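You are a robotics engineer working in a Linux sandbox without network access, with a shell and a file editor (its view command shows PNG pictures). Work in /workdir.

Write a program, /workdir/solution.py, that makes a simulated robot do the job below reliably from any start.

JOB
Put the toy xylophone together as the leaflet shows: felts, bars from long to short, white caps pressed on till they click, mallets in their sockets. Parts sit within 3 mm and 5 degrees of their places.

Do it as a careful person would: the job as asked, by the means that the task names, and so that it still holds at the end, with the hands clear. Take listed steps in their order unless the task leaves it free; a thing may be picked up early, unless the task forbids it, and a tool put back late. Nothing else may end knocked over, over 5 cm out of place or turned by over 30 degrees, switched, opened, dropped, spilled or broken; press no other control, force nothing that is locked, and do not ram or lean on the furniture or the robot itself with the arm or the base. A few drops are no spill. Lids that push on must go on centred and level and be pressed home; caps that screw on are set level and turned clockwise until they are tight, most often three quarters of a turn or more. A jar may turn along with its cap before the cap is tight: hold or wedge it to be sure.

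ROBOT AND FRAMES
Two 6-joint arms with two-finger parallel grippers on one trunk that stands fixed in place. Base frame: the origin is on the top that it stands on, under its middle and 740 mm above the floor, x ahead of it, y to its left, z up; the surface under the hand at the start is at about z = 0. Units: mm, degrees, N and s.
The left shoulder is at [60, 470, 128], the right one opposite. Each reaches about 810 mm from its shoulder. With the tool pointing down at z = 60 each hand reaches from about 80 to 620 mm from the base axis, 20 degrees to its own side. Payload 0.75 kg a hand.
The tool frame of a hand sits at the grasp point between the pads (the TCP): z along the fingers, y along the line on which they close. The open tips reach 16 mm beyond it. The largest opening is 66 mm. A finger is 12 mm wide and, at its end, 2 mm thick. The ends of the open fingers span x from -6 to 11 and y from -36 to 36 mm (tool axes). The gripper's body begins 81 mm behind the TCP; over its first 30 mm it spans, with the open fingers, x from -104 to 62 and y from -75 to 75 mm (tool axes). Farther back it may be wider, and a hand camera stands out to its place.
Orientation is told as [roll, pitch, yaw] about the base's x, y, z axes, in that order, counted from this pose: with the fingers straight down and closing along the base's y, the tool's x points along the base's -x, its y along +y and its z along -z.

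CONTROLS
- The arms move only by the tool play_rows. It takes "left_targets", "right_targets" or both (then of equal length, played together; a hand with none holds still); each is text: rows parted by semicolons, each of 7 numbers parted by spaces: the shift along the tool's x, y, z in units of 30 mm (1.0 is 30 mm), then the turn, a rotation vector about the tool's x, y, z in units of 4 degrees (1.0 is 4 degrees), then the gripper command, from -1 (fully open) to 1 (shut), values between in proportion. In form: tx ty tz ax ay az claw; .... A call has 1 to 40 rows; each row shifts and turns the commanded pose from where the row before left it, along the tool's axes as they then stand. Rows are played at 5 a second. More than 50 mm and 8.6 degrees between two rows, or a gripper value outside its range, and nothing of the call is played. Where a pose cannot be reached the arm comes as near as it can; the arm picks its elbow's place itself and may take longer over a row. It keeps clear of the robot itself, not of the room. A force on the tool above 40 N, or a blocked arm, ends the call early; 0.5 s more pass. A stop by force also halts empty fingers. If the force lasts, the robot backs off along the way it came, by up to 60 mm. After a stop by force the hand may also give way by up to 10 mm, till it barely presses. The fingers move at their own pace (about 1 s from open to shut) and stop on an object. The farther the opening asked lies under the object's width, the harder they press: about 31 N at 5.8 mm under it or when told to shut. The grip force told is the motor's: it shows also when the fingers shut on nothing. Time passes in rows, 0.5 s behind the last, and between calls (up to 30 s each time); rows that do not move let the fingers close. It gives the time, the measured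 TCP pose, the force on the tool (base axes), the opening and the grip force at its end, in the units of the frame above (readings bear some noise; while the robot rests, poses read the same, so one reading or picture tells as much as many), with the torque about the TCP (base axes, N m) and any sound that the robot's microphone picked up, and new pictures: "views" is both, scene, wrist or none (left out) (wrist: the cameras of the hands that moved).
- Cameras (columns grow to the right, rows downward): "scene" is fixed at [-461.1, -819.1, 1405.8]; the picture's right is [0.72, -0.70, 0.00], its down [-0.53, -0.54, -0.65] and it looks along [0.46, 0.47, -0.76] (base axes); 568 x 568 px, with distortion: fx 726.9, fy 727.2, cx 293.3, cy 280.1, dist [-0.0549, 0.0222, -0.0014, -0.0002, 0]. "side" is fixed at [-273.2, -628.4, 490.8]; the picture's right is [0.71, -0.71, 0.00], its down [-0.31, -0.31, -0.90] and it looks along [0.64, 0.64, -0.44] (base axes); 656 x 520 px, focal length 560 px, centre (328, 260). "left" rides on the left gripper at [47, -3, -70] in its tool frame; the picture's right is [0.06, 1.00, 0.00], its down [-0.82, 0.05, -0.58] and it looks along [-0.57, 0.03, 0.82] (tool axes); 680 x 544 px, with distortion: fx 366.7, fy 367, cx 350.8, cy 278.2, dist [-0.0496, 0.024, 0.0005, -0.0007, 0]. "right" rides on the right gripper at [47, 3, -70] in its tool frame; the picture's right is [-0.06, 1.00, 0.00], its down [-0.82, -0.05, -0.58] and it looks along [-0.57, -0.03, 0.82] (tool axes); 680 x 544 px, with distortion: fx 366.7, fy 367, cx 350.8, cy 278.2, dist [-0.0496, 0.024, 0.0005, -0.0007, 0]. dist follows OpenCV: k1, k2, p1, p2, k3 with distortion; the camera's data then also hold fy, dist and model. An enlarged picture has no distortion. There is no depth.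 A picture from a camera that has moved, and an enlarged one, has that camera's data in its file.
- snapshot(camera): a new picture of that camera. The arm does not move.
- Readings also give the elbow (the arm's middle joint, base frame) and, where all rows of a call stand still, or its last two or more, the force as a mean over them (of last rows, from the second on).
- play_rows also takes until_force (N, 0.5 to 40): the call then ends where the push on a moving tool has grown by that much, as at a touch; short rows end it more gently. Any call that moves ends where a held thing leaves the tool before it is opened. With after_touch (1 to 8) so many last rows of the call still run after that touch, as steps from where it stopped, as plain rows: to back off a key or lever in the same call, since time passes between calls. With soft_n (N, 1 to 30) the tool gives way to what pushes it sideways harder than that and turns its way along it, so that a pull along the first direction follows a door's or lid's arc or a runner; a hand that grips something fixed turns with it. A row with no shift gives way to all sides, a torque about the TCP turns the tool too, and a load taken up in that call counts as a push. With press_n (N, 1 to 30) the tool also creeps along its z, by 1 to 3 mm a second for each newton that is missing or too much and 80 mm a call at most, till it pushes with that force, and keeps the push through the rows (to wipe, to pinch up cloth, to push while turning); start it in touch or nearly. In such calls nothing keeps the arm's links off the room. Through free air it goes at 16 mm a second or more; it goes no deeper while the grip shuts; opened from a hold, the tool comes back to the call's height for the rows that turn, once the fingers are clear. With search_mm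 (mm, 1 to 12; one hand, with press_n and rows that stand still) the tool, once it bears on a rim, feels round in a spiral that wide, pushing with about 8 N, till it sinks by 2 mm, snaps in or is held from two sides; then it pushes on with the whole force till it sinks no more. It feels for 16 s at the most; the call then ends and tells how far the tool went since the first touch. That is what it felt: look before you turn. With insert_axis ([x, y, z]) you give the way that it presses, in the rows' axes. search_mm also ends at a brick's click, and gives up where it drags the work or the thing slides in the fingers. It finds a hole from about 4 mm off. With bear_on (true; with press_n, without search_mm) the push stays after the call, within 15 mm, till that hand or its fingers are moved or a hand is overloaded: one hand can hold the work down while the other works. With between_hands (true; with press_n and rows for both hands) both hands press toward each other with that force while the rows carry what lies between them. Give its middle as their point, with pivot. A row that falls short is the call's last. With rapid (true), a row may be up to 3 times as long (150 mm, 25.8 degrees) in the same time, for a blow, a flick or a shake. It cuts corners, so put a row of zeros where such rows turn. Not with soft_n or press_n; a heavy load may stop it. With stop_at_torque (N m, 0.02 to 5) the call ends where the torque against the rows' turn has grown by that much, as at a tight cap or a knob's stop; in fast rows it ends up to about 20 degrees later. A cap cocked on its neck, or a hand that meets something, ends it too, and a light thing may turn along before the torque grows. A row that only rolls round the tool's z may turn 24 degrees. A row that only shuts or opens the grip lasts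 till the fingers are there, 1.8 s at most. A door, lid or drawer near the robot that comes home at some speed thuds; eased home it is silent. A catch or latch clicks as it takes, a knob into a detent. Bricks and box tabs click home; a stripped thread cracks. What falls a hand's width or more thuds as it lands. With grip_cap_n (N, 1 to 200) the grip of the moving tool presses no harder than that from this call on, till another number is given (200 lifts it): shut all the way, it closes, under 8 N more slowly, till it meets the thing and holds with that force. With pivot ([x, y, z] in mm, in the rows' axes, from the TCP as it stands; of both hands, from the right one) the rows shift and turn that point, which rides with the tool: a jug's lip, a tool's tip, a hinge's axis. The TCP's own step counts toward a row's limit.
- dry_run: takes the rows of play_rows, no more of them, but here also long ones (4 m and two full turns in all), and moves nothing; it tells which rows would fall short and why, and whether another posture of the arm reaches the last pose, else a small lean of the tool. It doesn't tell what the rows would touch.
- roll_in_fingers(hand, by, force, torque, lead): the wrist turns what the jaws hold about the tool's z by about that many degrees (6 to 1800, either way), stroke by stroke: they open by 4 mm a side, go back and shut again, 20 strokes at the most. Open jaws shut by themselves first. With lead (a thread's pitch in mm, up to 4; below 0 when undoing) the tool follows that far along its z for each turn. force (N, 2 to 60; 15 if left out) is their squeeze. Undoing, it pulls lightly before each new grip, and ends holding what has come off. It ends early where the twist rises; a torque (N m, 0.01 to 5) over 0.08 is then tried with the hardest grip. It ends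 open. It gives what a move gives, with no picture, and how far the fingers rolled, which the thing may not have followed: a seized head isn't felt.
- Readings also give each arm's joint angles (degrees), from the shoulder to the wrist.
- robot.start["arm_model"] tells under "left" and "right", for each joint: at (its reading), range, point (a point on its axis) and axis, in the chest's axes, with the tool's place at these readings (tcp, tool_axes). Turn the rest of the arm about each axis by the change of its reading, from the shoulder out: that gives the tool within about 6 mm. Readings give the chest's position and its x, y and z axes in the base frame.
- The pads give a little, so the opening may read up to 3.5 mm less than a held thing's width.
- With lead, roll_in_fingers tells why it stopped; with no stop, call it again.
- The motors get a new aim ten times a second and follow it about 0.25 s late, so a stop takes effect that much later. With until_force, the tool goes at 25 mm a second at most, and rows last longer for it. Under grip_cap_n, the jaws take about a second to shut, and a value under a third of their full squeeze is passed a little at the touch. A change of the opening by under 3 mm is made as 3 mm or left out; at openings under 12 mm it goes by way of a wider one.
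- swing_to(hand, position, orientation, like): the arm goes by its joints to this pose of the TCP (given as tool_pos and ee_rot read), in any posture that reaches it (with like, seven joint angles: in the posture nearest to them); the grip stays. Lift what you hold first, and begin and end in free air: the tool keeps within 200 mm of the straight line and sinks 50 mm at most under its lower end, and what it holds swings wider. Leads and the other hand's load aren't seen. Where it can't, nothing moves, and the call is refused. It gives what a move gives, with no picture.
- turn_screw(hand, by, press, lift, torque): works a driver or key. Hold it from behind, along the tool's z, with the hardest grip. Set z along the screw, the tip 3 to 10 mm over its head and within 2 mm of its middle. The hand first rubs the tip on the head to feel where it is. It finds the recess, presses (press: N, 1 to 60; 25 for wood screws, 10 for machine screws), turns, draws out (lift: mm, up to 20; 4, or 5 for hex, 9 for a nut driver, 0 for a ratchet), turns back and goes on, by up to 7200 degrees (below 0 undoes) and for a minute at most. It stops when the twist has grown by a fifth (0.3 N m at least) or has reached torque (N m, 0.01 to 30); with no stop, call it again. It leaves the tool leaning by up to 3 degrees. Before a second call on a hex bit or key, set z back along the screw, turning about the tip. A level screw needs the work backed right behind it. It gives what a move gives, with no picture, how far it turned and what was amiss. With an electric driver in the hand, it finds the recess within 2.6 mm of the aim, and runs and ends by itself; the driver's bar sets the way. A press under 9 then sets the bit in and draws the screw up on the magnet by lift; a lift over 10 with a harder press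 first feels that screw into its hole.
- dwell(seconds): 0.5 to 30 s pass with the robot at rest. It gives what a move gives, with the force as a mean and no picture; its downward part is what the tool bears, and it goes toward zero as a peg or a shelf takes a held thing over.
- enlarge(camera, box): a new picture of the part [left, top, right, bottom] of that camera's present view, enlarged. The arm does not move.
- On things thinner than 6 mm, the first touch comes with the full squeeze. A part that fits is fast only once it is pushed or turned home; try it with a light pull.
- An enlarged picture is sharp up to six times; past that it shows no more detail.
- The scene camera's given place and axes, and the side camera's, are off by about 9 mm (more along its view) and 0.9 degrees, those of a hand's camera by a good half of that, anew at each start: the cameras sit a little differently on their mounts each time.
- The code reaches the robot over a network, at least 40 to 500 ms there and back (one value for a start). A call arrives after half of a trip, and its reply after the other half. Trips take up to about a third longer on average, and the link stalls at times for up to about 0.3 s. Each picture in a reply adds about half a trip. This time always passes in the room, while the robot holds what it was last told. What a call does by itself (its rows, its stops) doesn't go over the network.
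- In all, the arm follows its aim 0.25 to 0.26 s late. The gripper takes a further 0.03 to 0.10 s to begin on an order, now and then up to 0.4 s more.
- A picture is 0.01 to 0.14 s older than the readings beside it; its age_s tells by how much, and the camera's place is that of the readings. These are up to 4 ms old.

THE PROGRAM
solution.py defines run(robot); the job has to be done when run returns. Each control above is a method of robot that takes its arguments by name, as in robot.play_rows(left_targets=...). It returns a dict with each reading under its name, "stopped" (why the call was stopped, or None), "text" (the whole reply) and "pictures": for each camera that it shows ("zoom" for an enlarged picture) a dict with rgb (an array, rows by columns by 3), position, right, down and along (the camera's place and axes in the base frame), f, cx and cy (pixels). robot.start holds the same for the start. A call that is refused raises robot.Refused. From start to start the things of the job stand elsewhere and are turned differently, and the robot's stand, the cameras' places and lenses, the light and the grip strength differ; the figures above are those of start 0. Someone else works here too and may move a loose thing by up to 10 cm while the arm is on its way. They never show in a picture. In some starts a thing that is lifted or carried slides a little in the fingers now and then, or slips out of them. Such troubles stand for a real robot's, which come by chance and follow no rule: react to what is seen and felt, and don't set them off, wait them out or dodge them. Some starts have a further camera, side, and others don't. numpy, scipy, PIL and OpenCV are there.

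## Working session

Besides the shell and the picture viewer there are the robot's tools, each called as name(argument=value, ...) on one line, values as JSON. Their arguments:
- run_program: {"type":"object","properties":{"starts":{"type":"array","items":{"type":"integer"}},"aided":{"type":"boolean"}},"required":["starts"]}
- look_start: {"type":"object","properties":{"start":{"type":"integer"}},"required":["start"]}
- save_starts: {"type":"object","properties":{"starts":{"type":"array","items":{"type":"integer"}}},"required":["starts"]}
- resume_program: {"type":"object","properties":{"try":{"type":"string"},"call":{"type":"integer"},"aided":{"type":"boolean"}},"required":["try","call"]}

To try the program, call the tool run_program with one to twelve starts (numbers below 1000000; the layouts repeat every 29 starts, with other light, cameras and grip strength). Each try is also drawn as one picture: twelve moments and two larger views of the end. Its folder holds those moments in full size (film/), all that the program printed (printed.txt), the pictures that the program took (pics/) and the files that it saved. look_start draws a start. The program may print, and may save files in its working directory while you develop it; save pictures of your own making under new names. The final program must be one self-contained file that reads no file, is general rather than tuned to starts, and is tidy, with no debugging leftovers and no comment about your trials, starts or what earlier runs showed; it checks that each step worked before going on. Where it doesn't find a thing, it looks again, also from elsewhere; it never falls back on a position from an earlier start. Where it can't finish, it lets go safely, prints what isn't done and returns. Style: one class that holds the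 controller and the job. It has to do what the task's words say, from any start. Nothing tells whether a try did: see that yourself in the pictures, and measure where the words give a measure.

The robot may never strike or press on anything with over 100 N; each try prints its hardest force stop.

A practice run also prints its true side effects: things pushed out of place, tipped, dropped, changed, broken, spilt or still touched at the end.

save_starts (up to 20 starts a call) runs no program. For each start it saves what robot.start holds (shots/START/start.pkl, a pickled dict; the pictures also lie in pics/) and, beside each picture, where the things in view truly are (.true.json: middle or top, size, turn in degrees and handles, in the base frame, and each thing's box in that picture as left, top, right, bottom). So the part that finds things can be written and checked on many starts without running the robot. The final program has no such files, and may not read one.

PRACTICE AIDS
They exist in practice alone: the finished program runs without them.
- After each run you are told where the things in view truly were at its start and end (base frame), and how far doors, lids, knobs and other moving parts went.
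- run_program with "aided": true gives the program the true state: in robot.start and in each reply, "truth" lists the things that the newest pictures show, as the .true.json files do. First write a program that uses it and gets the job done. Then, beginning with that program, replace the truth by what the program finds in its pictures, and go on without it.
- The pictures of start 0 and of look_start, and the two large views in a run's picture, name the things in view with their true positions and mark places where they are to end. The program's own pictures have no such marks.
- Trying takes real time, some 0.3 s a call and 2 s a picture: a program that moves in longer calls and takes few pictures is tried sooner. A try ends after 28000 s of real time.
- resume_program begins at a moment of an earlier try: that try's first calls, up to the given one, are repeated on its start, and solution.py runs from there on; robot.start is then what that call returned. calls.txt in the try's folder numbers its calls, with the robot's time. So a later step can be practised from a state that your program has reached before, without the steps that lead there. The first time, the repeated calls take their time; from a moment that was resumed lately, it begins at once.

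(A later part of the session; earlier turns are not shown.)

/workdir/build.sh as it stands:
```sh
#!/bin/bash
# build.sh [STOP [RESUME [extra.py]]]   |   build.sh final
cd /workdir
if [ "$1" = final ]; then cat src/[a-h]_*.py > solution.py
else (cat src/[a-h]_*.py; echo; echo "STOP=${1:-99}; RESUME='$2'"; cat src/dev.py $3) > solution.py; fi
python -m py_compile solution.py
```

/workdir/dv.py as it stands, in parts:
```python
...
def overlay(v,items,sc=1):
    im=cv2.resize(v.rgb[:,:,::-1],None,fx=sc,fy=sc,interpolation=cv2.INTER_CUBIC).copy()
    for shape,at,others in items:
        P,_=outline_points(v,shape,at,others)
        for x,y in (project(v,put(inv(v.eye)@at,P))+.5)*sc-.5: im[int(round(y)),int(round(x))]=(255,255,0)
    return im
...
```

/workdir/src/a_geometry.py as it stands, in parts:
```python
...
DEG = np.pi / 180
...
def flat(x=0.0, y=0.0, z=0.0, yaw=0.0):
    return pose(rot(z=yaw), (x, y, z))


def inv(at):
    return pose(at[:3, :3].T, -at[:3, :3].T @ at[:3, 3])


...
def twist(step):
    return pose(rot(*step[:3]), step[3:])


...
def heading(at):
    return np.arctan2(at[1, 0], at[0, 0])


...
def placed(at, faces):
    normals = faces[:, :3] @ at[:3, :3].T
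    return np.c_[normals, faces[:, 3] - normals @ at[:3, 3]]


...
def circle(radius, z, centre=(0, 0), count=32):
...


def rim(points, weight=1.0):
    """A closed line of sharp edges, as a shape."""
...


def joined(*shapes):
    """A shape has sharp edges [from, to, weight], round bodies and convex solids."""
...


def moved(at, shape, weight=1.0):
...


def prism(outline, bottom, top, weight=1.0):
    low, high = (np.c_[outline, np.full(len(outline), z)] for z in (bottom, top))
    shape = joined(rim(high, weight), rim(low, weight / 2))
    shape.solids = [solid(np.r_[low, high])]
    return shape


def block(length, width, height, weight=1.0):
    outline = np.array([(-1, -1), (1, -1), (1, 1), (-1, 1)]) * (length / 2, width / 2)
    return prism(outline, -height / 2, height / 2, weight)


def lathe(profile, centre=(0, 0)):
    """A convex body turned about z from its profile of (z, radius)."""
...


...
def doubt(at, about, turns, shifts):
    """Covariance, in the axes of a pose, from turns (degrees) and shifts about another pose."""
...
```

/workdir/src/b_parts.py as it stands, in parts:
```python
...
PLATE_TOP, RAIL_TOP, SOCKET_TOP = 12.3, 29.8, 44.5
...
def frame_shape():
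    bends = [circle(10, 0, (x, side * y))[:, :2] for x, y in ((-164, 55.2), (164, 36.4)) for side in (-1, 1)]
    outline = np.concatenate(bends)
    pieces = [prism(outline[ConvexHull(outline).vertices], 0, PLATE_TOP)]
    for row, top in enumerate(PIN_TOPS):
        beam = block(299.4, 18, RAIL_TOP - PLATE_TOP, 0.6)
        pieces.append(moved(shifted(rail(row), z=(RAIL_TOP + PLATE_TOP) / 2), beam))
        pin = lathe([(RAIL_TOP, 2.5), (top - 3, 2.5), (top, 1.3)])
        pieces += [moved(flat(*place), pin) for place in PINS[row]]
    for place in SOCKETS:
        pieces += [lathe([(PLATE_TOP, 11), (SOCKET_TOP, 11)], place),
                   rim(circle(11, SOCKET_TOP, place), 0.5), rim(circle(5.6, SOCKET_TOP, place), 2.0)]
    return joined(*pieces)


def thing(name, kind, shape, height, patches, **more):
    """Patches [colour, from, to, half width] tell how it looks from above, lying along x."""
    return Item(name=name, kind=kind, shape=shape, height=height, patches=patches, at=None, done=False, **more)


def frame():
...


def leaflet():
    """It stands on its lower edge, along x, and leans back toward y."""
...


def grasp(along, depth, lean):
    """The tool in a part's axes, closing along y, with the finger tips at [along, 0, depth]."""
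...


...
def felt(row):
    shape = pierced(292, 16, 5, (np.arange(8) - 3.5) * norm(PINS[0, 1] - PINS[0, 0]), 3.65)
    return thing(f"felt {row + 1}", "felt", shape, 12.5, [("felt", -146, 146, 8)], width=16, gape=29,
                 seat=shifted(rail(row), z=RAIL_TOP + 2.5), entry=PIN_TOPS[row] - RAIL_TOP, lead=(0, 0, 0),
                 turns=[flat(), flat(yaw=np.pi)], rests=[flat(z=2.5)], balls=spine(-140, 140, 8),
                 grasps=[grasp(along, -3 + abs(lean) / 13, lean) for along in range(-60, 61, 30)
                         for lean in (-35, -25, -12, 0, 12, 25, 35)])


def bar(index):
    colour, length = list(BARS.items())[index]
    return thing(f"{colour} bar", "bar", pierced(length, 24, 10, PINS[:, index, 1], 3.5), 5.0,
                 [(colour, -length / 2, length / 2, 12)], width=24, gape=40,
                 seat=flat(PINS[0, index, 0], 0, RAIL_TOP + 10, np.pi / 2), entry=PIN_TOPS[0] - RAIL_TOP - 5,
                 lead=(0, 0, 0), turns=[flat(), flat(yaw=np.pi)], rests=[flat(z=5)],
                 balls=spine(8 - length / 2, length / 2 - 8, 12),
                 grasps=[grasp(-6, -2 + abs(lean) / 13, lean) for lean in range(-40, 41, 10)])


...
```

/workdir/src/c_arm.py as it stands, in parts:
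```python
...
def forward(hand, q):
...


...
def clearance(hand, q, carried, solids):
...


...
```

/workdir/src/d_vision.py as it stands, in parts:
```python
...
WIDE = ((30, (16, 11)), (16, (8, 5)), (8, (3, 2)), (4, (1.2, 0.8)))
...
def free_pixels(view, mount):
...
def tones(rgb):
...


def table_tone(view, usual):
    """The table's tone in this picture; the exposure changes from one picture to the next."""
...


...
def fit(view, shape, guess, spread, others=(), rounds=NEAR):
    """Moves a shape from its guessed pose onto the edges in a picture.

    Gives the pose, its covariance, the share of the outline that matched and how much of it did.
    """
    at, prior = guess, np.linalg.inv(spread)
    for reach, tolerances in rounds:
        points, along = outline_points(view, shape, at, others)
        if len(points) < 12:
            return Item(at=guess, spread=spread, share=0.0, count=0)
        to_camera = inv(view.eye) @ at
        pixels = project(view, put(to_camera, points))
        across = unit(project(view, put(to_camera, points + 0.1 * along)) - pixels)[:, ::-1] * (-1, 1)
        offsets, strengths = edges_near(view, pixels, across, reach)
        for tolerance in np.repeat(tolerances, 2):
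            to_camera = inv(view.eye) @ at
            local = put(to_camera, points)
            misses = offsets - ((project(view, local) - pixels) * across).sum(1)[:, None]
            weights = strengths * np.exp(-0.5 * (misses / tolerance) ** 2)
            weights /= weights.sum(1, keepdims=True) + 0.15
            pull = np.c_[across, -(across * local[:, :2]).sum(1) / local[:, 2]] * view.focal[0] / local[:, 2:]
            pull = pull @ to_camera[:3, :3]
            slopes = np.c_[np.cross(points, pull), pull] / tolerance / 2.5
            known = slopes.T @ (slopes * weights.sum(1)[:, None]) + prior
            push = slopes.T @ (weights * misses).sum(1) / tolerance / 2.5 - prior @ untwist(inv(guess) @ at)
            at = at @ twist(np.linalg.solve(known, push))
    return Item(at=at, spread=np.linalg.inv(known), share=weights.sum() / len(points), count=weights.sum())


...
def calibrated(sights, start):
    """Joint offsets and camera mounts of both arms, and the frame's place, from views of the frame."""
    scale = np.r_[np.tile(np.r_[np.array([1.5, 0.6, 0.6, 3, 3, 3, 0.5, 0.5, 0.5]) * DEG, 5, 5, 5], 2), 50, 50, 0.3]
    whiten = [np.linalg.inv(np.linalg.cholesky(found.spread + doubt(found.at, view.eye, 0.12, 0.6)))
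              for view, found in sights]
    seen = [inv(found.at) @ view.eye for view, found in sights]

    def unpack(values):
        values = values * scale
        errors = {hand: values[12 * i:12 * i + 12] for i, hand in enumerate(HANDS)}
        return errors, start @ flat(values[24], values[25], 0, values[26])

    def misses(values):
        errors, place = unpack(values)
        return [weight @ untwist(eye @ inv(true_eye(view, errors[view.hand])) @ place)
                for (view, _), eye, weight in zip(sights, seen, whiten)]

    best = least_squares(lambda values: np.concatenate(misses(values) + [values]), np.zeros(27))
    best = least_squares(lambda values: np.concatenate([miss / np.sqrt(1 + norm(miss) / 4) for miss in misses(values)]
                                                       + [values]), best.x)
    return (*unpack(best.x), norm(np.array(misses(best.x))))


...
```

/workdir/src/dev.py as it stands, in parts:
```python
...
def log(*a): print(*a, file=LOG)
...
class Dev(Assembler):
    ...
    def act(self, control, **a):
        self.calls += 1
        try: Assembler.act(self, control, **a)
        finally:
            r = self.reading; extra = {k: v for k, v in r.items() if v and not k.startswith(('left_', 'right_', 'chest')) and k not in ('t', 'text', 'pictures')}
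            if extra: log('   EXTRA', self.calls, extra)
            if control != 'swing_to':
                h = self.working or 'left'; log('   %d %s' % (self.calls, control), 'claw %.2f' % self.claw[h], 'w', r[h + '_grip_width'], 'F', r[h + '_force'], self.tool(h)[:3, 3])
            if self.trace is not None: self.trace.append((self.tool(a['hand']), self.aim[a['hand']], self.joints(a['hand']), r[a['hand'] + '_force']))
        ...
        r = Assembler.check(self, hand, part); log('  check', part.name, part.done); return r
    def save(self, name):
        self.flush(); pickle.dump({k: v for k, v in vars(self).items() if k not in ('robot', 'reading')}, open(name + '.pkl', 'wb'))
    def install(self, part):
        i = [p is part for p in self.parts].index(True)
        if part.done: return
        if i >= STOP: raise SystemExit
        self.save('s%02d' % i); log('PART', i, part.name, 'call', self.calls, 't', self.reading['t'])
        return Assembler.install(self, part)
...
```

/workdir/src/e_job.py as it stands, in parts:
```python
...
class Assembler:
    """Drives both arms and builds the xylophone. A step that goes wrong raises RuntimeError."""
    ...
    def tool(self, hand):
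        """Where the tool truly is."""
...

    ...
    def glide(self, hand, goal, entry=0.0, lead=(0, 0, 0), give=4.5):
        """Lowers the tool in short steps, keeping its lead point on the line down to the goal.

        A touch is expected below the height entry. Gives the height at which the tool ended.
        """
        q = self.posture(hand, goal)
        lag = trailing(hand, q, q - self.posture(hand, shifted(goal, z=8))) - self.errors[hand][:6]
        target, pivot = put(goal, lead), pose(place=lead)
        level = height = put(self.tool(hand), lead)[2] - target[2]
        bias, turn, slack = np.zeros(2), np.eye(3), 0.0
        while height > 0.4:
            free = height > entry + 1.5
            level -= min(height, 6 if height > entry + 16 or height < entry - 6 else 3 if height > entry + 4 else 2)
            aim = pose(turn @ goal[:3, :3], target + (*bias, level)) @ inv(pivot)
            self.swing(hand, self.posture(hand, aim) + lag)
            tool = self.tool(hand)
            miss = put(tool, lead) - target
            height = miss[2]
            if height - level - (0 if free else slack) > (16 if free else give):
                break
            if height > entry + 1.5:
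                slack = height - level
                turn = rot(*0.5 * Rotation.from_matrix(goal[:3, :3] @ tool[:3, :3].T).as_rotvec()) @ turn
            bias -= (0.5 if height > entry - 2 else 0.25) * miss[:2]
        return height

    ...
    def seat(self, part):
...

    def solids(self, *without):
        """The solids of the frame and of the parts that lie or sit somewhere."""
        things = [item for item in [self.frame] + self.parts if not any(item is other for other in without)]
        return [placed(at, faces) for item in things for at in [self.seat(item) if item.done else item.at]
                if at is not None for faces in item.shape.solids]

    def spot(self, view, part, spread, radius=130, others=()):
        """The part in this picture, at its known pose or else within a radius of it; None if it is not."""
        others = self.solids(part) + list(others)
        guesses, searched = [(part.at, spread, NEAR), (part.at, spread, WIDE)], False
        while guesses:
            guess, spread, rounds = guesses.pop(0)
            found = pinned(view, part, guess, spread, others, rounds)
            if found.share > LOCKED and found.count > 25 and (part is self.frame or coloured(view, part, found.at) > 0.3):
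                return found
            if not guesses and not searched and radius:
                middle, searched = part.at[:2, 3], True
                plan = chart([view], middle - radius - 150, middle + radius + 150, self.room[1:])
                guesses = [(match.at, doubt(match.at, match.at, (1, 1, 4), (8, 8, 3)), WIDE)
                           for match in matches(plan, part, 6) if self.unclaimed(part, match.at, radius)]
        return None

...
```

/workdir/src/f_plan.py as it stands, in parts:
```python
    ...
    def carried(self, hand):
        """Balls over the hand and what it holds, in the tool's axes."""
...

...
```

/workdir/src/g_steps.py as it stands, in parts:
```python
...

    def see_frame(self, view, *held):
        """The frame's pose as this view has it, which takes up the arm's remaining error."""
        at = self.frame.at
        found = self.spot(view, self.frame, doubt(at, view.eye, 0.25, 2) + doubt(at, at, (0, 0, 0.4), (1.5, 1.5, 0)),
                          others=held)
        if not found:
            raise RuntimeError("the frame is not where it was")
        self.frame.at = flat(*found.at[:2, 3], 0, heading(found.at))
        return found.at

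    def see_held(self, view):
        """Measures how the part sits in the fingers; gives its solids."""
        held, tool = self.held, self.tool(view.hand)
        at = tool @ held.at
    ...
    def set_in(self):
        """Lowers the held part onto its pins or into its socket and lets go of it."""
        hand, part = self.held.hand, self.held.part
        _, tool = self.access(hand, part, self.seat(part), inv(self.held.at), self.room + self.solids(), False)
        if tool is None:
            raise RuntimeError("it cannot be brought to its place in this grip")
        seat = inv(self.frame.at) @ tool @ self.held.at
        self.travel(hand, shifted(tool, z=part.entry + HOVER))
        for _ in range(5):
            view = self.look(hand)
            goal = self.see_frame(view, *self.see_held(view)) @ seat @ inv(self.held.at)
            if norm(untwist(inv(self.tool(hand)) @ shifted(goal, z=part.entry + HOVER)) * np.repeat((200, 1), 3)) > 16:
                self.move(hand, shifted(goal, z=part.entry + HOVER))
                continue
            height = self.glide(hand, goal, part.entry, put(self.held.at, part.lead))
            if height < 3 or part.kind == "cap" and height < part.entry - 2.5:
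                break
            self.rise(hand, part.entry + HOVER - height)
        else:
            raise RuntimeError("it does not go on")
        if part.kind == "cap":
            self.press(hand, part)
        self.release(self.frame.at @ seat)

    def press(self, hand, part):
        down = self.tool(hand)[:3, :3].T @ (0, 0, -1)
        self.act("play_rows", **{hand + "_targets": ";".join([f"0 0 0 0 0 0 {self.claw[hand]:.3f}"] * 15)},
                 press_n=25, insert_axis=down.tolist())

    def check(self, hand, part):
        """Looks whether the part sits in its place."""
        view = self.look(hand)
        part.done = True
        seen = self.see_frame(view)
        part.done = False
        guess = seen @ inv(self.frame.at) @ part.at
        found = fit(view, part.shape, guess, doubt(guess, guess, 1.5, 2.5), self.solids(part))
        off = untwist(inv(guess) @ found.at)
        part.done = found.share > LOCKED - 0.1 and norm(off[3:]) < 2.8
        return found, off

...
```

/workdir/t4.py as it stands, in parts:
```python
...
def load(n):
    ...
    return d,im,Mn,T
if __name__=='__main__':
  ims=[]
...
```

```bash
cd /workdir && tail -22 runs/017_start0/log.txt | grep "fit\|glide" | cut -c1-120; cat > vw.py <<'E'
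import sys
from dv import *
def pv(f):
    d=pickle.load(open(f+'.pkl','rb')); v=Item(**d); v.rgb=cv2.imread(f+'.png')[:,:,::-1].copy(); v.free=free_pixels(v,v.mount@twist(v.errors[6:]))
    v.lab=cv2.GaussianBlur(cv2.cvtColor(np.float32(v.rgb)/255,cv2.COLOR_RGB2Lab),(0,0),.7); v.raw=tones(v.rgb)
    if v.usual is not None: v.tone=v.raw-table_tone(v,v.usual)
    v.fits=[(Item(**f[0]),)+f[1:] for f in v.fits]; return v
if __name__=='__main__':
    # vw.py scale cols run:pic[:x0,y0,x1,y1] ...
    sc=float(sys.argv[1]); cols=int(sys.argv[2]); ims=[]
    for a in sys.argv[3:]:
        a=a.split(':'); v=pv(glob.glob(f'runs/{a[0]}')[0]+'/p%03d'%int(a[1])); best={}
        for f in v.fits:
            k=len(f[0].solids)
            if k not in best or f[3]>best[k][3]: best[k]=f
        im=overlay(v,[f[:3] for f in best.values()],sc)
        if len(a)>2: x0,y0,x1,y1=[int(int(t)*sc) for t in a[2].split(',')]; im=im[y0:y1,x0:x1].copy()
        cv2.putText(im,':'.join(a[:2])+' '+' '.join('%.2f'%f[3] for f in best.values()),(4,im.shape[0]-6),0,.45,(255,255,255)); ims.append(im)
    while len(ims)%cols: ims.append(ims[0]*0)
    cv2.imwrite('v/m.png',np.vstack([np.hstack(ims[i:i+cols]) for i in range(0,len(ims),cols)]))
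E
python vw.py 1 2 017_start0:50 017_start0:52 017_start0:31 017_start0:46
```

```text
(no output)
```

View /workdir/v/m.png

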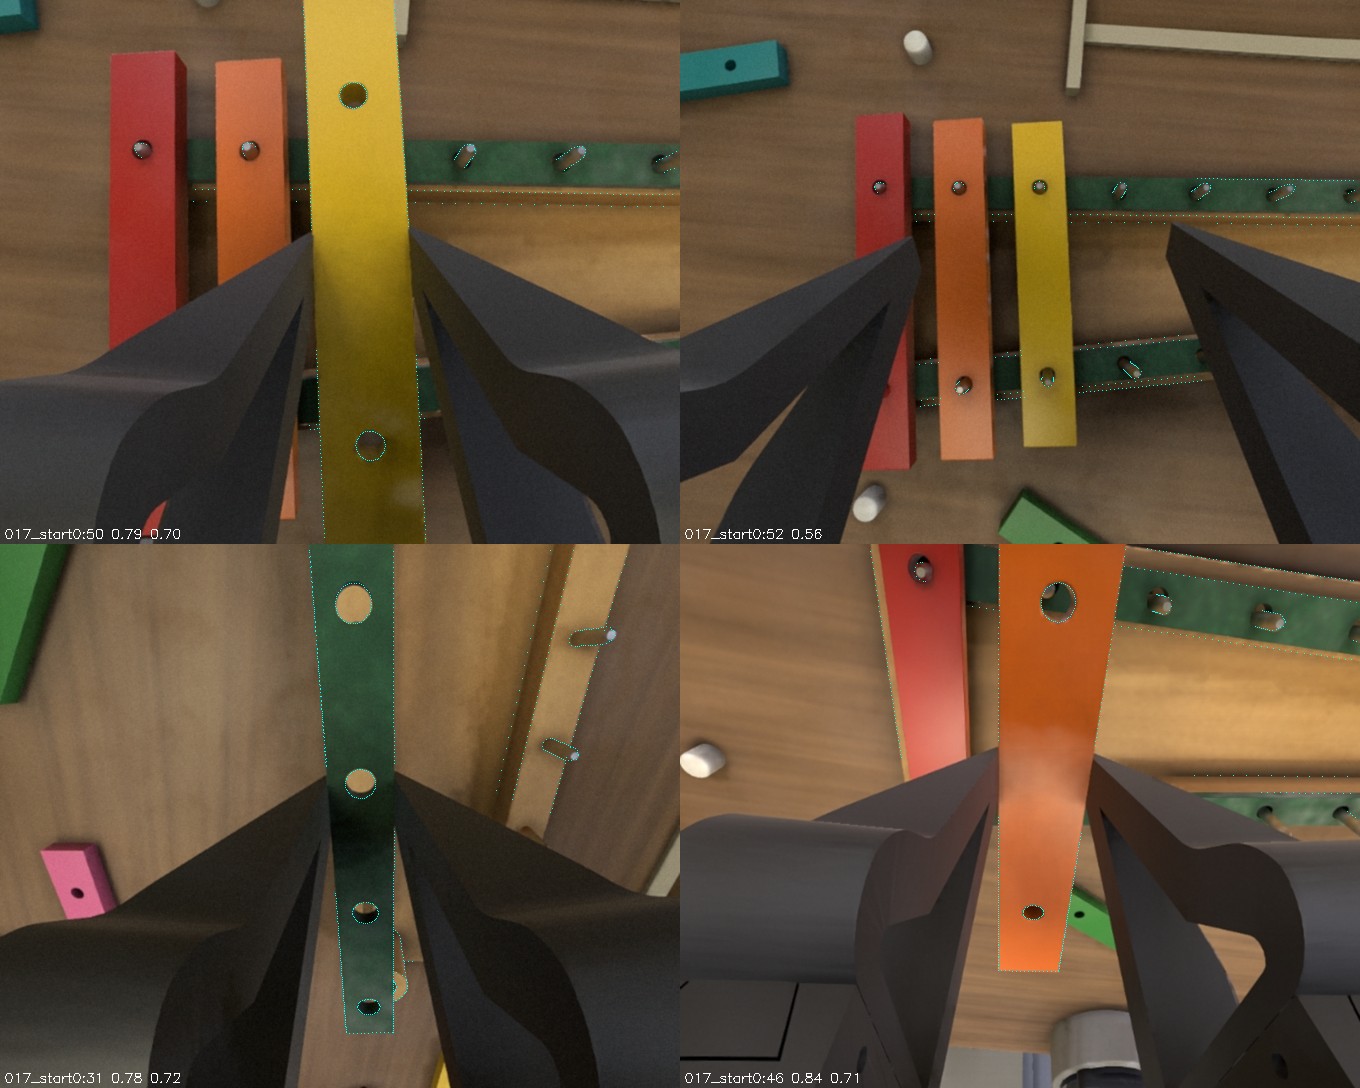

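```bash
cd /workdir && python vw.py 3.5 2 017_start0:52:180,140,400,240 017_start0:52:400,140,620,240 017_start0:46:420,0,640,100 017_start0:31:460,60,680,160
```

```text
(no output)
```

View /workdir/v/m.png

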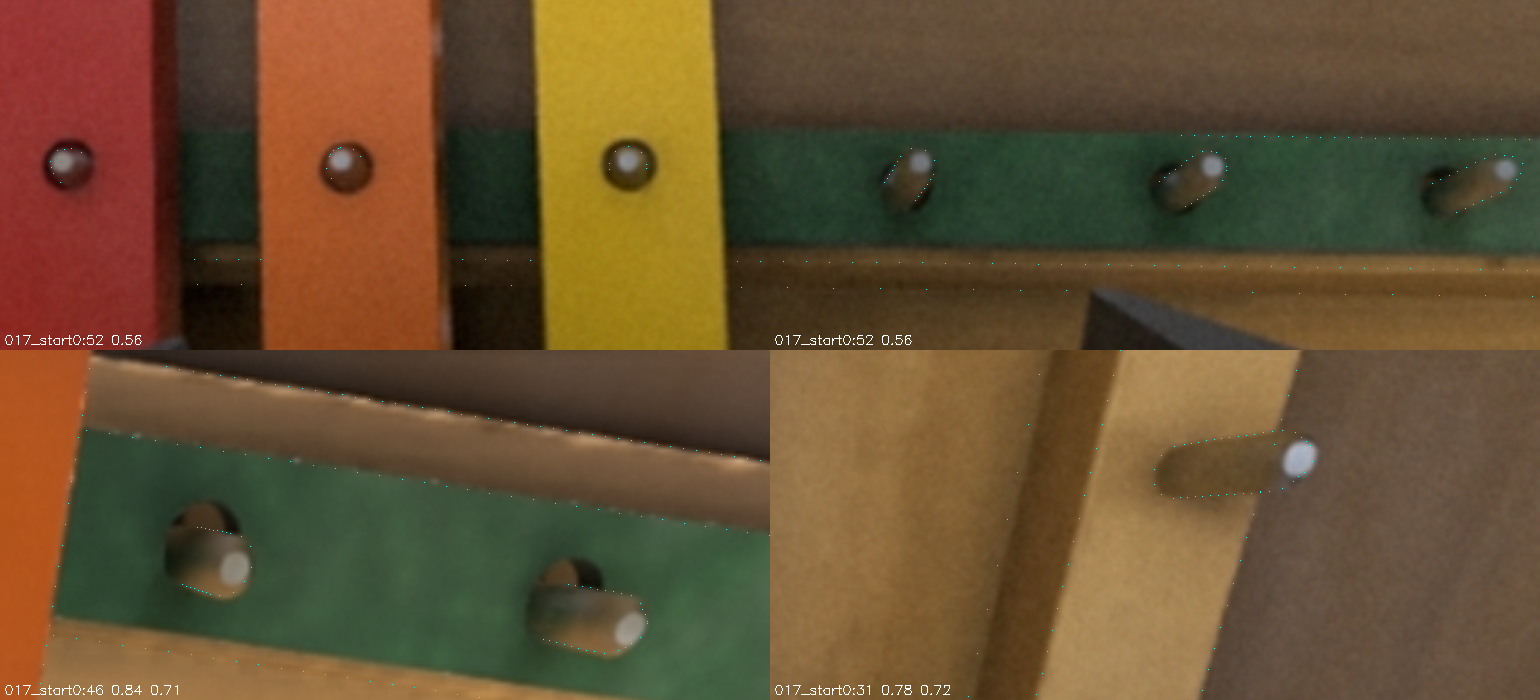

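```bash
cd /workdir && cat > ed.py <<'E'
def sub(f,*pairs):
    f='/workdir/src/'+[n for n in __import__('os').listdir('/workdir/src') if n.startswith(f)][0]; s=open(f).read()
    for a,b in zip(pairs[::2],pairs[1::2]):
        assert s.count(a)==1,(f,s.count(a),a[:60]); s=s.replace(a,b)
    open(f,'w').write(s)
def method(f,name,new):
    import re
    f='/workdir/src/'+[n for n in __import__('os').listdir('/workdir/src') if n.startswith(f)][0]; s=open(f).read()
    m=re.search(r'^( *)def '+name+r'\(',s,re.M); ind=m.group(1); e=re.compile(r'\n\n+(?= {0,%d}\S)'%len(ind)).search(s,m.end())
    s=s[:m.start()]+new.strip('\n')+(s[e.start():] if e else '\n'); open(f,'w').write(s)
E
python - <<'E'
from ed import *
sub('a_','def prism(outline, bottom, top, weight=1.0):','def prism(outline, bottom, top, weights=(0.5, 1.0)):','joined(rim(high, weight), rim(low, weight / 2))','joined(rim(low, weights[0]), rim(high, weights[1]))',
 'def block(length, width, height, weight=1.0):','def block(length, width, height, weights=(0.5, 1.0)):','height / 2, weight)','height / 2, weights)')
sub('b_','RAIL_TOP - PLATE_TOP, 0.6)','RAIL_TOP - PLATE_TOP, (0, 0.6))',
 'pin = lathe([(RAIL_TOP, 2.5), (top - 3, 2.5), (top, 1.3)])','pin = joined(lathe([(RAIL_TOP, 2.5), (top - 3, 2.5), (top, 1.3)]), rim(circle(1.3, top), 3.0))',
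 'grasp(along, -3 + abs(lean) / 13, lean)','grasp(along, -1.2 + abs(lean) / 13, lean)','grasp(-6, -2 + abs(lean) / 13, lean)','grasp(-6, -1.2 + abs(lean) / 16, lean)')
sub('d_','return Item(at=at, spread=np.linalg.inv(known), share=weights.sum() / len(points), count=weights.sum())',
 'return Item(at=at, eye=view.eye, spread=np.linalg.inv(known), share=weights.sum() / len(points), count=weights.sum())',
 'doubt(found.at, view.eye, 0.12, 0.6)))\n              for view, found in sights]','doubt(found.at, found.eye, 0.12, 0.6)))\n              for _, found in sights]',
 'seen = [inv(found.at) @ view.eye for view, found in sights]','seen = [inv(found.at) @ found.eye for _, found in sights]')
method('e_','solids','''
    def built(self, weight):
        """The frame with all that sits on it; the weight is that of these parts' edges."""
        seated = [part for part in self.parts if part.done]
        shape = joined(self.frame.shape, *(moved(part.seat, part.shape, weight) for part in seated))
        bars = [(part.patches[0][0], part.seat[0, 3] - 12, part.seat[0, 3] + 12, part.patches[0][2])
                for part in seated if part.kind == "bar"]
        whole = thing("frame", "frame", shape, 0.0, bars[::3] or self.frame.patches)
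        whole.at, whole.level = self.frame.at, 45.0 if bars else 9.0
        return whole

    def solids(self, *without, loose=False):
        """The solids of the frame with what sits on it, and of the loose parts."""
        things = [part for part in self.parts if part.at is not None and not part.done]
        return [placed(item.at, faces) for item in things + ([] if loose else [self.built(0)])
                if item.at is not None and item.name not in [other.name for other in without]
                for faces in item.shape.solids]
''')
sub('e_','(part is self.frame or coloured','(part.kind == "frame" or coloured','middle + radius + 150, self.room[1:])','middle + radius + 150, self.room[1:], part.level)',
 'level -= min(height, 6 if height > entry + 16 or height < entry - 6 else 3 if height > entry + 4 else 2)',
 'level -= min(height, np.clip(min(abs(height - entry), height + 3) / 2.5, 2, 6))')
sub('e_','def solids(self, *without, loose=False):','def solids(self, *without):','things + ([] if loose else [self.built(0)])','things + [self.built(0)]')
sub('b_','patches=patches, at=None, done=False, **more)','patches=patches,\n                at=None, level=9.0, done=False, **more)')
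method('g_','see_frame','''
    def see_frame(self, view, *held):
        """The frame's pose as this view has it, which takes up the arm's remaining error."""
        at = self.frame.at
        spread = doubt(at, view.eye, 0.25, 2) + doubt(at, at, (0, 0, 0.4), (1.5, 1.5, 0))
        found = self.spot(view, self.built(0.5), spread, others=held)
        if not found:
            raise RuntimeError("the frame is not where it was")
        spread = found.spread + doubt(found.at, found.at, 0.15, 0.7)
        found = fit(view, self.built(0).shape, found.at, spread, self.solids(self.frame) + list(held), WIDE[3:])
        self.frame.at = flat(*found.at[:2, 3], 0, heading(found.at))
        return found.at
''')
sub('g_','if height < 3 or part.kind == "cap" and height < part.entry - 2.5:','if height < 7.5:','''        part.done = True
        seen = self.see_frame(view)
        part.done = False
''','''        seen = self.see_frame(view)
''')
sub('dev',"k not in ('t', 'text', 'pictures')}","k not in ('t', 'text', 'pictures') and 'joints allow' not in k}","'t', self.reading['t'])","'t', self.reading['t'], time.strftime('%X'))",
"    def save(self","""    def press(self, hand, part):
        z = self.tool(hand)[:3, 3]; Assembler.press(self, hand, part); log('   press', self.tool(hand)[:3, 3] - z, self.reading['text'][-260:].replace('\\n', ' | '))
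    def save(self""")
E
./build.sh
```

```text
(no output)
```

run_program(starts=[0,1])

```text
start 0: the program ran to its end; ended at 1251 s after 1002 calls; force stops 0; side effects: none; picture: runs/018_start0/film.png
truly, at the start (base frame, mm): xylophone frame middle [334.0, 22.0, 28.0], turned -83.0 degrees; felt strip middle [456.0, -10.0, 13.0], turned -90.0 degrees; felt strip middle [504.0, -10.0, 13.0], turned -90.0 degrees; red xylophone bar middle [301.0, -369.0, 5.0], turned 51.0 degrees; orange xylophone bar middle [313.0, 328.0, 5.0], turned 82.0 degrees; yellow xylophone bar middle [409.0, -302.0, 5.0], turned -87.0 degrees; green xylophone bar middle [163.0, 35.0, 5.0], turned 62.0 degrees; teal xylophone bar middle [434.0, 335.0, 5.0], turned -77.0 degrees; blue xylophone bar middle [93.0, -251.0, 5.0], turned -92.0 degrees; purple xylophone bar middle [86.0, 216.0, 5.0], turned 12.0 degrees; pink xylophone bar middle [162.0, -167.0, 5.0], turned 98.0 degrees; wooden mallet middle [500.0, -326.0, 15.0], turned -175.0 degrees; wooden mallet middle [544.0, -322.0, 15.0], turned 5.0 degrees; pin cap middle [563.0, 234.0, 7.0], turned -103.0 degrees; pin cap middle [256.0, 295.0, 7.0], turned -41.0 degrees; pin cap middle [193.0, 179.0, 7.0], turned 136.0 degrees
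truly, at the end (base frame, mm): xylophone frame middle [335.0, 19.0, 28.0], turned -82.0 degrees; felt strip middle [293.0, 28.0, 33.0], turned -79.0 degrees; felt strip middle [374.0, 38.0, 33.0], turned -85.0 degrees; red xylophone bar middle [316.0, 164.0, 40.0], turned -172.0 degrees; orange xylophone bar middle [321.0, 127.0, 40.0], turned -172.0 degrees; yellow xylophone bar middle [326.0, 89.0, 40.0], turned -172.0 degrees; green xylophone bar middle [330.0, 51.0, 40.0], turned 8.0 degrees; teal xylophone bar middle [336.0, 14.0, 40.0], turned 8.0 degrees; blue xylophone bar middle [339.0, -24.0, 40.0], turned 8.0 degrees; purple xylophone bar middle [345.0, -62.0, 40.0], turned 8.0 degrees; pink xylophone bar middle [351.0, -100.0, 40.0], turned 8.0 degrees; wooden mallet middle [332.0, -145.0, 89.0], turned 74.0 degrees; wooden mallet middle [381.0, -137.0, 89.0], turned 135.0 degrees; pin cap middle [303.0, -28.0, 53.0], turned -75.0 degrees; pin cap middle [282.0, 84.0, 53.0], turned 49.0 degrees; pin cap middle [318.0, -103.0, 53.0], turned 84.0 degrees

start 1: the program ran to its end; ended at 205 s after 190 calls; force stops 0; side effects: xylo bar0 is still touched; picture: runs/018_start1/film.png
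truly, at the start (base frame, mm): xylophone frame middle [343.0, 26.0, 28.0], turned -94.0 degrees; felt strip middle [459.0, 27.0, 13.0], turned -89.0 degrees; felt strip middle [507.0, 27.0, 13.0], turned -89.0 degrees; red xylophone bar middle [631.0, -299.0, 5.0], turned -47.0 degrees; orange xylophone bar middle [589.0, 480.0, 5.0], turned -117.0 degrees; yellow xylophone bar middle [159.0, -27.0, 5.0], turned -98.0 degrees; green xylophone bar middle [224.0, 313.0, 5.0], turned 160.0 degrees; teal xylophone bar middle [314.0, 483.0, 5.0], turned -39.0 degrees; blue xylophone bar middle [106.0, -258.0, 5.0], turned -119.0 degrees; purple xylophone bar middle [165.0, 112.0, 5.0], turned -172.0 degrees; pink xylophone bar middle [300.0, -326.0, 5.0], turned 86.0 degrees; wooden mallet middle [468.0, -241.0, 15.0], turned 180.0 degrees; wooden mallet middle [512.0, -241.0, 15.0], turned 0.0 degrees; pin cap middle [400.0, 480.0, 7.0], turned -128.0 degrees; pin cap middle [446.0, 202.0, 7.0], turned 172.0 degrees; pin cap middle [223.0, 187.0, 7.0], turned -65.0 degrees
truly, at the end (base frame, mm): xylophone frame middle [343.0, 26.0, 28.0], turned -94.0 degrees; felt strip middle [303.0, 42.0, 33.0], turned -90.0 degrees; felt strip middle [385.0, 36.0, 33.0], turned -97.0 degrees; red xylophone bar middle [630.0, -299.0, 68.0], turned -47.0 degrees; orange xylophone bar middle [589.0, 480.0, 5.0], turned -117.0 degrees; yellow xylophone bar middle [159.0, -27.0, 5.0], turned -98.0 degrees; green xylophone bar middle [224.0, 313.0, 5.0], turned 160.0 degrees; teal xylophone bar middle [314.0, 483.0, 5.0], turned -39.0 degrees; blue xylophone bar middle [106.0, -258.0, 5.0], turned -119.0 degrees; purple xylophone bar middle [165.0, 112.0, 5.0], turned -172.0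 degrees; pink xylophone bar middle [300.0, -326.0, 5.0], turned 86.0 degrees; wooden mallet middle [468.0, -241.0, 15.0], turned 180.0 degrees; wooden mallet middle [512.0, -241.0, 15.0], turned 0.0 degrees; pin cap middle [400.0, 480.0, 7.0], turned -128.0 degrees; pin cap middle [446.0, 202.0, 7.0], turned 172.0 degrees; pin cap middle [223.0, 187.0, 7.0], turned -65.0 degrees
^^^^^^^^^^^^^^^^^^^^^
  File "solution.py", line 672, in travel
    for goal in self.route(hand, here, self.posture(hand, tool)):
                ~~~~~~~~~~^^^^^^^^^^^^^^^^^^^^^^^^^^^^^^^^^^^^^^
  File "solution.py", line 917, in route
    raise RuntimeError("no free way")
RuntimeError: no free way
```

```bash
cd /workdir; grep "calib" runs/018_start?/log.txt | cut -c16-190; grep "check" runs/018_start0/log.txt | awk '{printf "%s ",$NF}'; echo; grep -c glide runs/018_start0/log.txt;  awk '/^PART 10/,/^PART 11/' runs/018_start0/log.txt | cut -c1-420 | grep -v "part  4\|      xy"; grep "EXTRA" runs/018_start0/log.txt | cut -c1-200 | head -12
```

```text
/log.txt:calib 7 7 [337.3  28.1] -82.41 [-0.7 -0.1 -0.2  3.   0.2  1.  -0.   0.   0.1 -3.  -0.4 -5.1] [ 1.7  0.2  0.2 -1.7 -2.3 -3.5 -0.3 -0.2 -0.3 -2.5 -4.6  1. ]
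/log.txt:calib 14 14 [337.2  26.1] -82.22 [-0.4  0.3  0.1  2.5 -0.1  0.9  0.1  0.2  0.2 -4.4  2.5 -7.2] [ 1.3  0.1  0.2 -1.7 -2.2 -4.1 -0.3 -0.2 -0.3 -2.5 -4.8  1.1]
/log.txt:calib 21 21 [337.   25.1] -82.14 [-0.5  0.3 -0.1  2.5 -0.1  0.8  0.2  0.1  0.2 -4.3  2.5 -6.9] [ 1.3  0.3 -0.5 -2.  -1.7 -4.2 -0.5 -0.2 -0.3 -2.4 -7.1  2.1]
/log.txt:calib 7 7 [348.9  24.9] -93.18 [ 0.1 -0.2 -0.4 -0.2  0.  -3.   0.3 -0.1 -0.1 -1.   6.4 -2.8] [ 1.  -0.3 -0.3 -1.2 -2.2  0.1  0.3  0.5  0.3  5.   2.1 -3. ]
/log.txt:calib 14 14 [347.9  27.4] -93.30 [ 0.5  0.2 -0.3 -0.2  0.2 -2.5 -0.1 -0.2 -0.2  0.1  6.2 -7.2] [ 1.5 -0.2 -0.3 -1.1 -2.2  0.7  0.3  0.5  0.3  5.   2.2 -3. ]
/log.txt:calib 21 21 [349.6  28.3] -93.04 [ 0.7  0.2 -0.3 -0.2  0.2 -2.6 -0.1 -0.2 -0.2  0.1  6.3 -7.2] [ 0.9  0.4 -0.6 -1.  -2.4 -0.1  0.5  0.5  0.3  5.6  5.3 -4.7]
True True True True True True True True True True True True True True True True True True True True 
42
PART 10 cap 1 call 569 t 710.6 15:39:05
  plan cap 1 left cost 1.5 lean 0 at [374. 390.   7.] stop None
   fit 76 part  3 share 0.83 n 78 d [ 0.  -0.   0.2] [ 0.1  1.2 -2.6] sd [0.39 0.4  2.95 0.48 0.15 1.84]
   574 play_rows claw 0.09 w 29.6 F [-2.8, 1.0, 1.4] [376.5 390.4 114.9]
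   fit 77 part  3 share 0.84 n 114 d [ 0.  -0.1  0.1] [ 0.5 -0.2 -0.8] sd [0.37 0.39 2.88 0.38 0.09 0.95]
   glide left [377.9 391.   19.1] entry 0 end -0.2 miss [0.3 0. ] ang [-0.09 -0.08  0.14] q [-13.5   7.9 123.1  -2.5  48.7 -15.2]
      z  [24.2 18.6 12.8  7.6  4.5  2.5  0.5 -0.2]
      lag [-1.1 -0.6 -0.5 -0.5 -0.6 -0.6 -0.6 -0.8]
      Fz [4.6 3.4 3.8 4.3 4.2 3.6 5.2 4.9]
   585 play_rows claw 1.00 w 13.2 F [-0.1, 0.6, 4.3] [378.2 391.   18.8]
   fit 78 part  3 share 0.84 n 58 d [ 0.1 -0.6 -0. ] [ 0.1  0.7 -0.2] sd [0.66 2.93 0.7  0.85 0.17 1.66]
   fit 78 frame 3 share 0.75 n 352 d [0.2 0.  0.1] [-0.5  0.9 -0.3] sd [0.19 0.11 0.09 0.11 0.25 0.26]
   fit 78 frame 1 share 0.70 n 110 d [ 0.1  0.  -0. ] [-0.1 -0.1  0. ] sd [0.21 0.15 0.1  0.12 0.31 0.42]
   glide left [266.8 161.7  67. ] entry 10 end -0.0 miss [-0.6 -0.6] ang [-0.03 -0.12 -0.03] q [-56.2   8.7 108.6  -1.6  62.8  69.2]
      z  [31.7 26.4 20.3 15.8 13.9 12.3  9.6  8.2  6.   4.5  2.2 -0. ]
      lag [-1.9 -1.2 -1.3 -1.8 -1.4 -1.  -1.7 -1.1 -1.3 -0.8 -0.8 -0.9]
      Fz [2.4 3.5 4.6 4.6 4.4 3.8 5.  4.2 4.7 4.6 4.2 3.3]
   EXTRA 603 {'heard': 'snap'}
   603 play_rows claw 1.00 w 12.8 F [-6.4, 7.0, 27.5] [266.3 160.   60.4]
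   press [ 0.  -1.2 -6.6] -24.7, 0.0, 100.7, 2.2, 106.0, 11.9] | right_elbow: [-11.0, -478.1, 426.0] | left joints allow a turn about the tool's z of: [100.0, -240.0] | chest position: [0.2, 0.1, 127.9] | chest axes: [[1.0, 0.0, 0.0002], [0.0, 1.0, 0.0001], [-0.0002, -0.0001, 1.0]] | heard: snap
   604 play_rows claw 0.30 w 22.8 F [-2.0, 3.9, 21.9] [269.3 157.6  60.7]
   608 play_rows claw -1.00 w 65.6 F [2.7, -4.1, -3.6] [269.6 158.3 136.7]
   fit 79 frame 3 share 0.76 n 528 d [ 0.1 -0.1 -0.1] [ 0.   0.3 -0.5] sd [0.15 0.11 0.08 0.12 0.19 0.21]
   fit 79 frame 1 share 0.69 n 153 d [-0.  0.  0.] [ 0.1 -0.2  0.2] sd [0.18 0.15 0.11 0.14 0.25 0.36]
   fit 79 part  3 share 0.86 n 64 d [-0.1 -0.   0. ] [-0.3  0.3  0.1] sd [1.18 1.48 1.49 0.61 0.14 1.78]
  check cap 1 True
PART 11 cap 2 call 609 t 761.7 15:40:40
   EXTRA 603 {'heard': 'snap'}
   EXTRA 641 {'heard': 'snap'}
   EXTRA 680 {'heard': 'snap'}
   EXTRA 718 {'heard': 'snap'}
   EXTRA 766 {'heard': 'snap'}
   EXTRA 818 {'heard': 'snap'}
   EXTRA 860 {'heard': 'snap'}
   EXTRA 906 {'heard': 'snap'}
```

View /workdir/runs/018_start0/film.png

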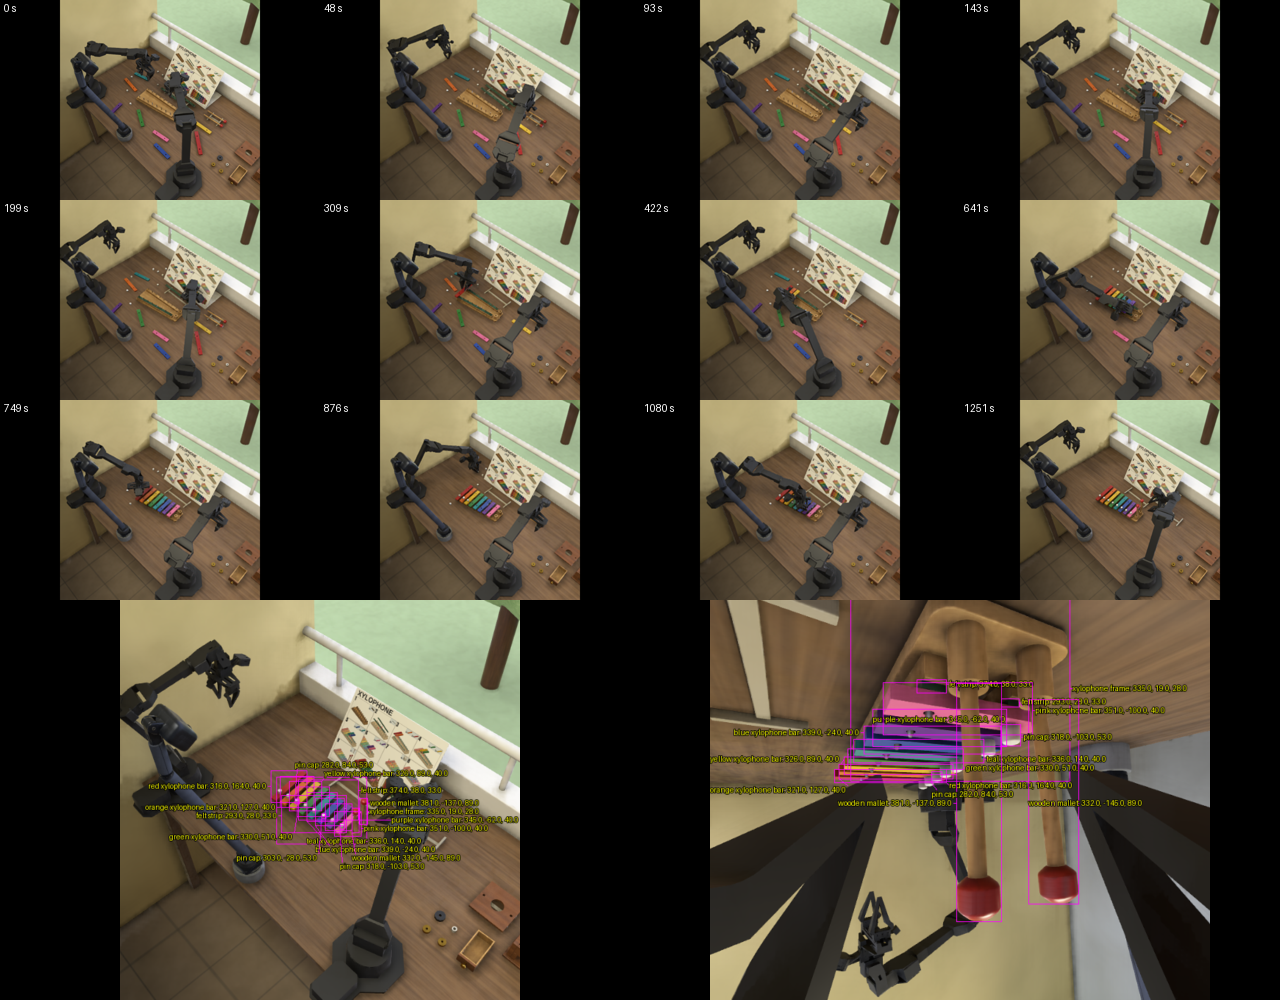

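```bash
cd /workdir && cat >> dv.py <<'E'
def job(f):
    import re
    exec(open('/workdir/src/e_job.py').read()+open('/workdir/src/f_plan.py').read()+open('/workdir/src/g_steps.py').read(),globals())
    class R: start=pickle.load(open('/workdir/shots/0/start.pkl','rb'))
    J=Assembler(R); fresh=J.parts; vars(J).update(pickle.load(open(f,'rb')))
    for p,g in zip(J.parts,fresh): vars(p).update({k:v for k,v in vars(g).items() if k not in('at','done')})
    return J
E
python - <<'E'
from dv import *
J=job('runs/018_start1/send.pkl'); h=J.held.hand; q=J.aim[h]+J.errors[h][:6]; print(h,q/DEG,forward(h,q)[:3,3],J.room[-3],J.room[-2],J.leaflet.at[:3,3])
J.reading[h+'_grip_width']=22.7; print(clearance(h,q,J.carried(h),J.room).round())
E
grep "plan" runs/018_start1/log.txt | tail -1;  awk '/^PART 18/,/^PART 19/' runs/018_start0/log.txt | cut -c1-160 | grep -v "part  4\|play_rows"; grep "press" runs/018_start0/log.txt | cut -c1-28 | tr '\n' ' '; python vw.py 2 3 018_start0:77:200,60,480,300 018_start0:78:200,100,480,340 018_start0:79:200,40,480,280; cp v/m.png v/m1.png;  grep -n "fit" runs/018_start0/log.txt | tail -1
```

```text
right [ 23.85  53.17  31.95 -18.72  86.78  69.99] [ 636.46 -285.15   98.36] [[ -1.   0.   0. 734.]] [[  0.  -1.   0. 622.]] [549.23  61.72   7.13]
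[ 69. 349. 392. 709. 750. 148.  15.  41.  23. 812. 153.]
  plan red bar right cost 15.0 lean 20 at [ 640. -294.    5.] stop [235.   0.   5.]
PART 18 mallet 1 call 912 t 1140.9 15:53:21
  plan mallet 1 right cost 8.9 lean 40 at [ 508. -302.   15.] stop None
   fit 109 part  3 share 0.72 n 411 d [-0.  -0.1 -0.7] [-0.1 -2.6 -1.8] sd [0.4  0.35 0.06 0.16 0.05 0.39]
   fit 110 part  3 share 0.77 n 380 d [ 0.   0.1 -0. ] [ 1.9 -0.4  2.2] sd [0.4  0.36 0.05 0.25 0.04 0.21]
   glide right [ 506.4 -317.2   22.3] entry 0 end 0.2 miss [-0.4 -0.2] ang [-0.09 -0.07 -0.16] q [ 1.8 32.4 92.9 47.1 66.7 68.6]
      z  [18.  12.1  7.2  4.6  2.3  0.2]
      lag [-2.6 -2.6 -2.6 -2.3 -2.6 -2.7]
      xy [0.3 0.7 0.5 0.5 0.7 0.5]
      Fz [4.4 4.1 4.2 3.8 4.3 3.9]
   fit 111 part  3 share 0.76 n 227 d [-0.   1.7  0.3] [ 0.   0.1 -2.2] sd [0.7  0.8  0.04 0.8  0.03 0.58]
   fit 111 frame 3 share 0.67 n 432 d [-0.   0.1 -0. ] [ 0.1 -0.1  0.9] sd [0.1  0.07 0.09 0.34 0.19 0.17]
   fit 111 frame 1 share 0.57 n 53 d [-0. -0. -0.] [-0.6  0.1  0.2] sd [0.17 0.14 0.15 0.56 0.4  0.42]
   glide right [ 335.2 -147.8   83.1] entry 32 end 1.8 miss [-0.5 -0.2] ang [-0.04  0.11  0.19] q [  31.5    1.9  126.7   75.7   41.  -101.7]
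      z  [55.6 49.8 43.6 39.5 36.5 34.5 32.6 29.5 28.5 26.9 24.7 20.9 16.6 10.7  5.8  1.9  1.9  1.8  1.8]
      lag [-1.8 -1.6 -1.8 -1.3 -1.4 -1.3 -1.3 -2.3 -1.3 -0.9 -1.  -1.8 -1.5 -1.4 -0.8 -1.2  0.8  2.6  4.4]
      xy [1.4 1.4 1.  0.4 0.2 0.5 0.6 0.6 1.4 1.5 1.4 1.3 1.2 1.  1.1 0.7 1.  2.1 2.3]
      Fz [ 3.4  5.2  5.2  3.6  4.4  4.5  3.2  4.1  4.5  3.8  4.4  3.9  4.2  3.   4.5  4.2  7.3  9.1 10. ]
   fit 112 frame 3 share 0.71 n 654 d [-0.1  0.   0.1] [-0.5  0.2  0.7] sd [0.09 0.05 0.08 0.22 0.22 0.12]
   fit 112 frame 1 share 0.73 n 339 d [-0.  0. -0.] [0.2 0.  0.3] sd [0.11 0.1  0.1  0.23 0.31 0.3 ]
   fit 112 part  3 share 0.66 n 316 d [ 0.2 -0.2 -0.3] [ 0.7 -0.6  1.1] sd [1.48 0.97 0.08 0.45 0.08 1.24]
  check mallet 1 True
PART 19 mallet 2 call 957 t 1196.0 15:54:21
   press [ 0.  -1.2 -6.6] -2    press [ 1.5 -1.1 -5.8] -2    press [-0.8 -0.8 -6.3]  -    press [-0.6 -2.7 -5.3] :     press [-0.9 -1.6 -4.2] :     press [ 1.2 -1.4 -4.1] :     press [ 2.7 -3.4 -6.2]  -    press [ 2.8 -4.1 -4.9]  - 584:   fit 116 part  3 share 0.68 n 321 d [ 0.2  0.8 -0. ] [ 0.7 -0.2  0. ] sd [1.47 0.9  0.08 0.39 0.07 1.24]
```

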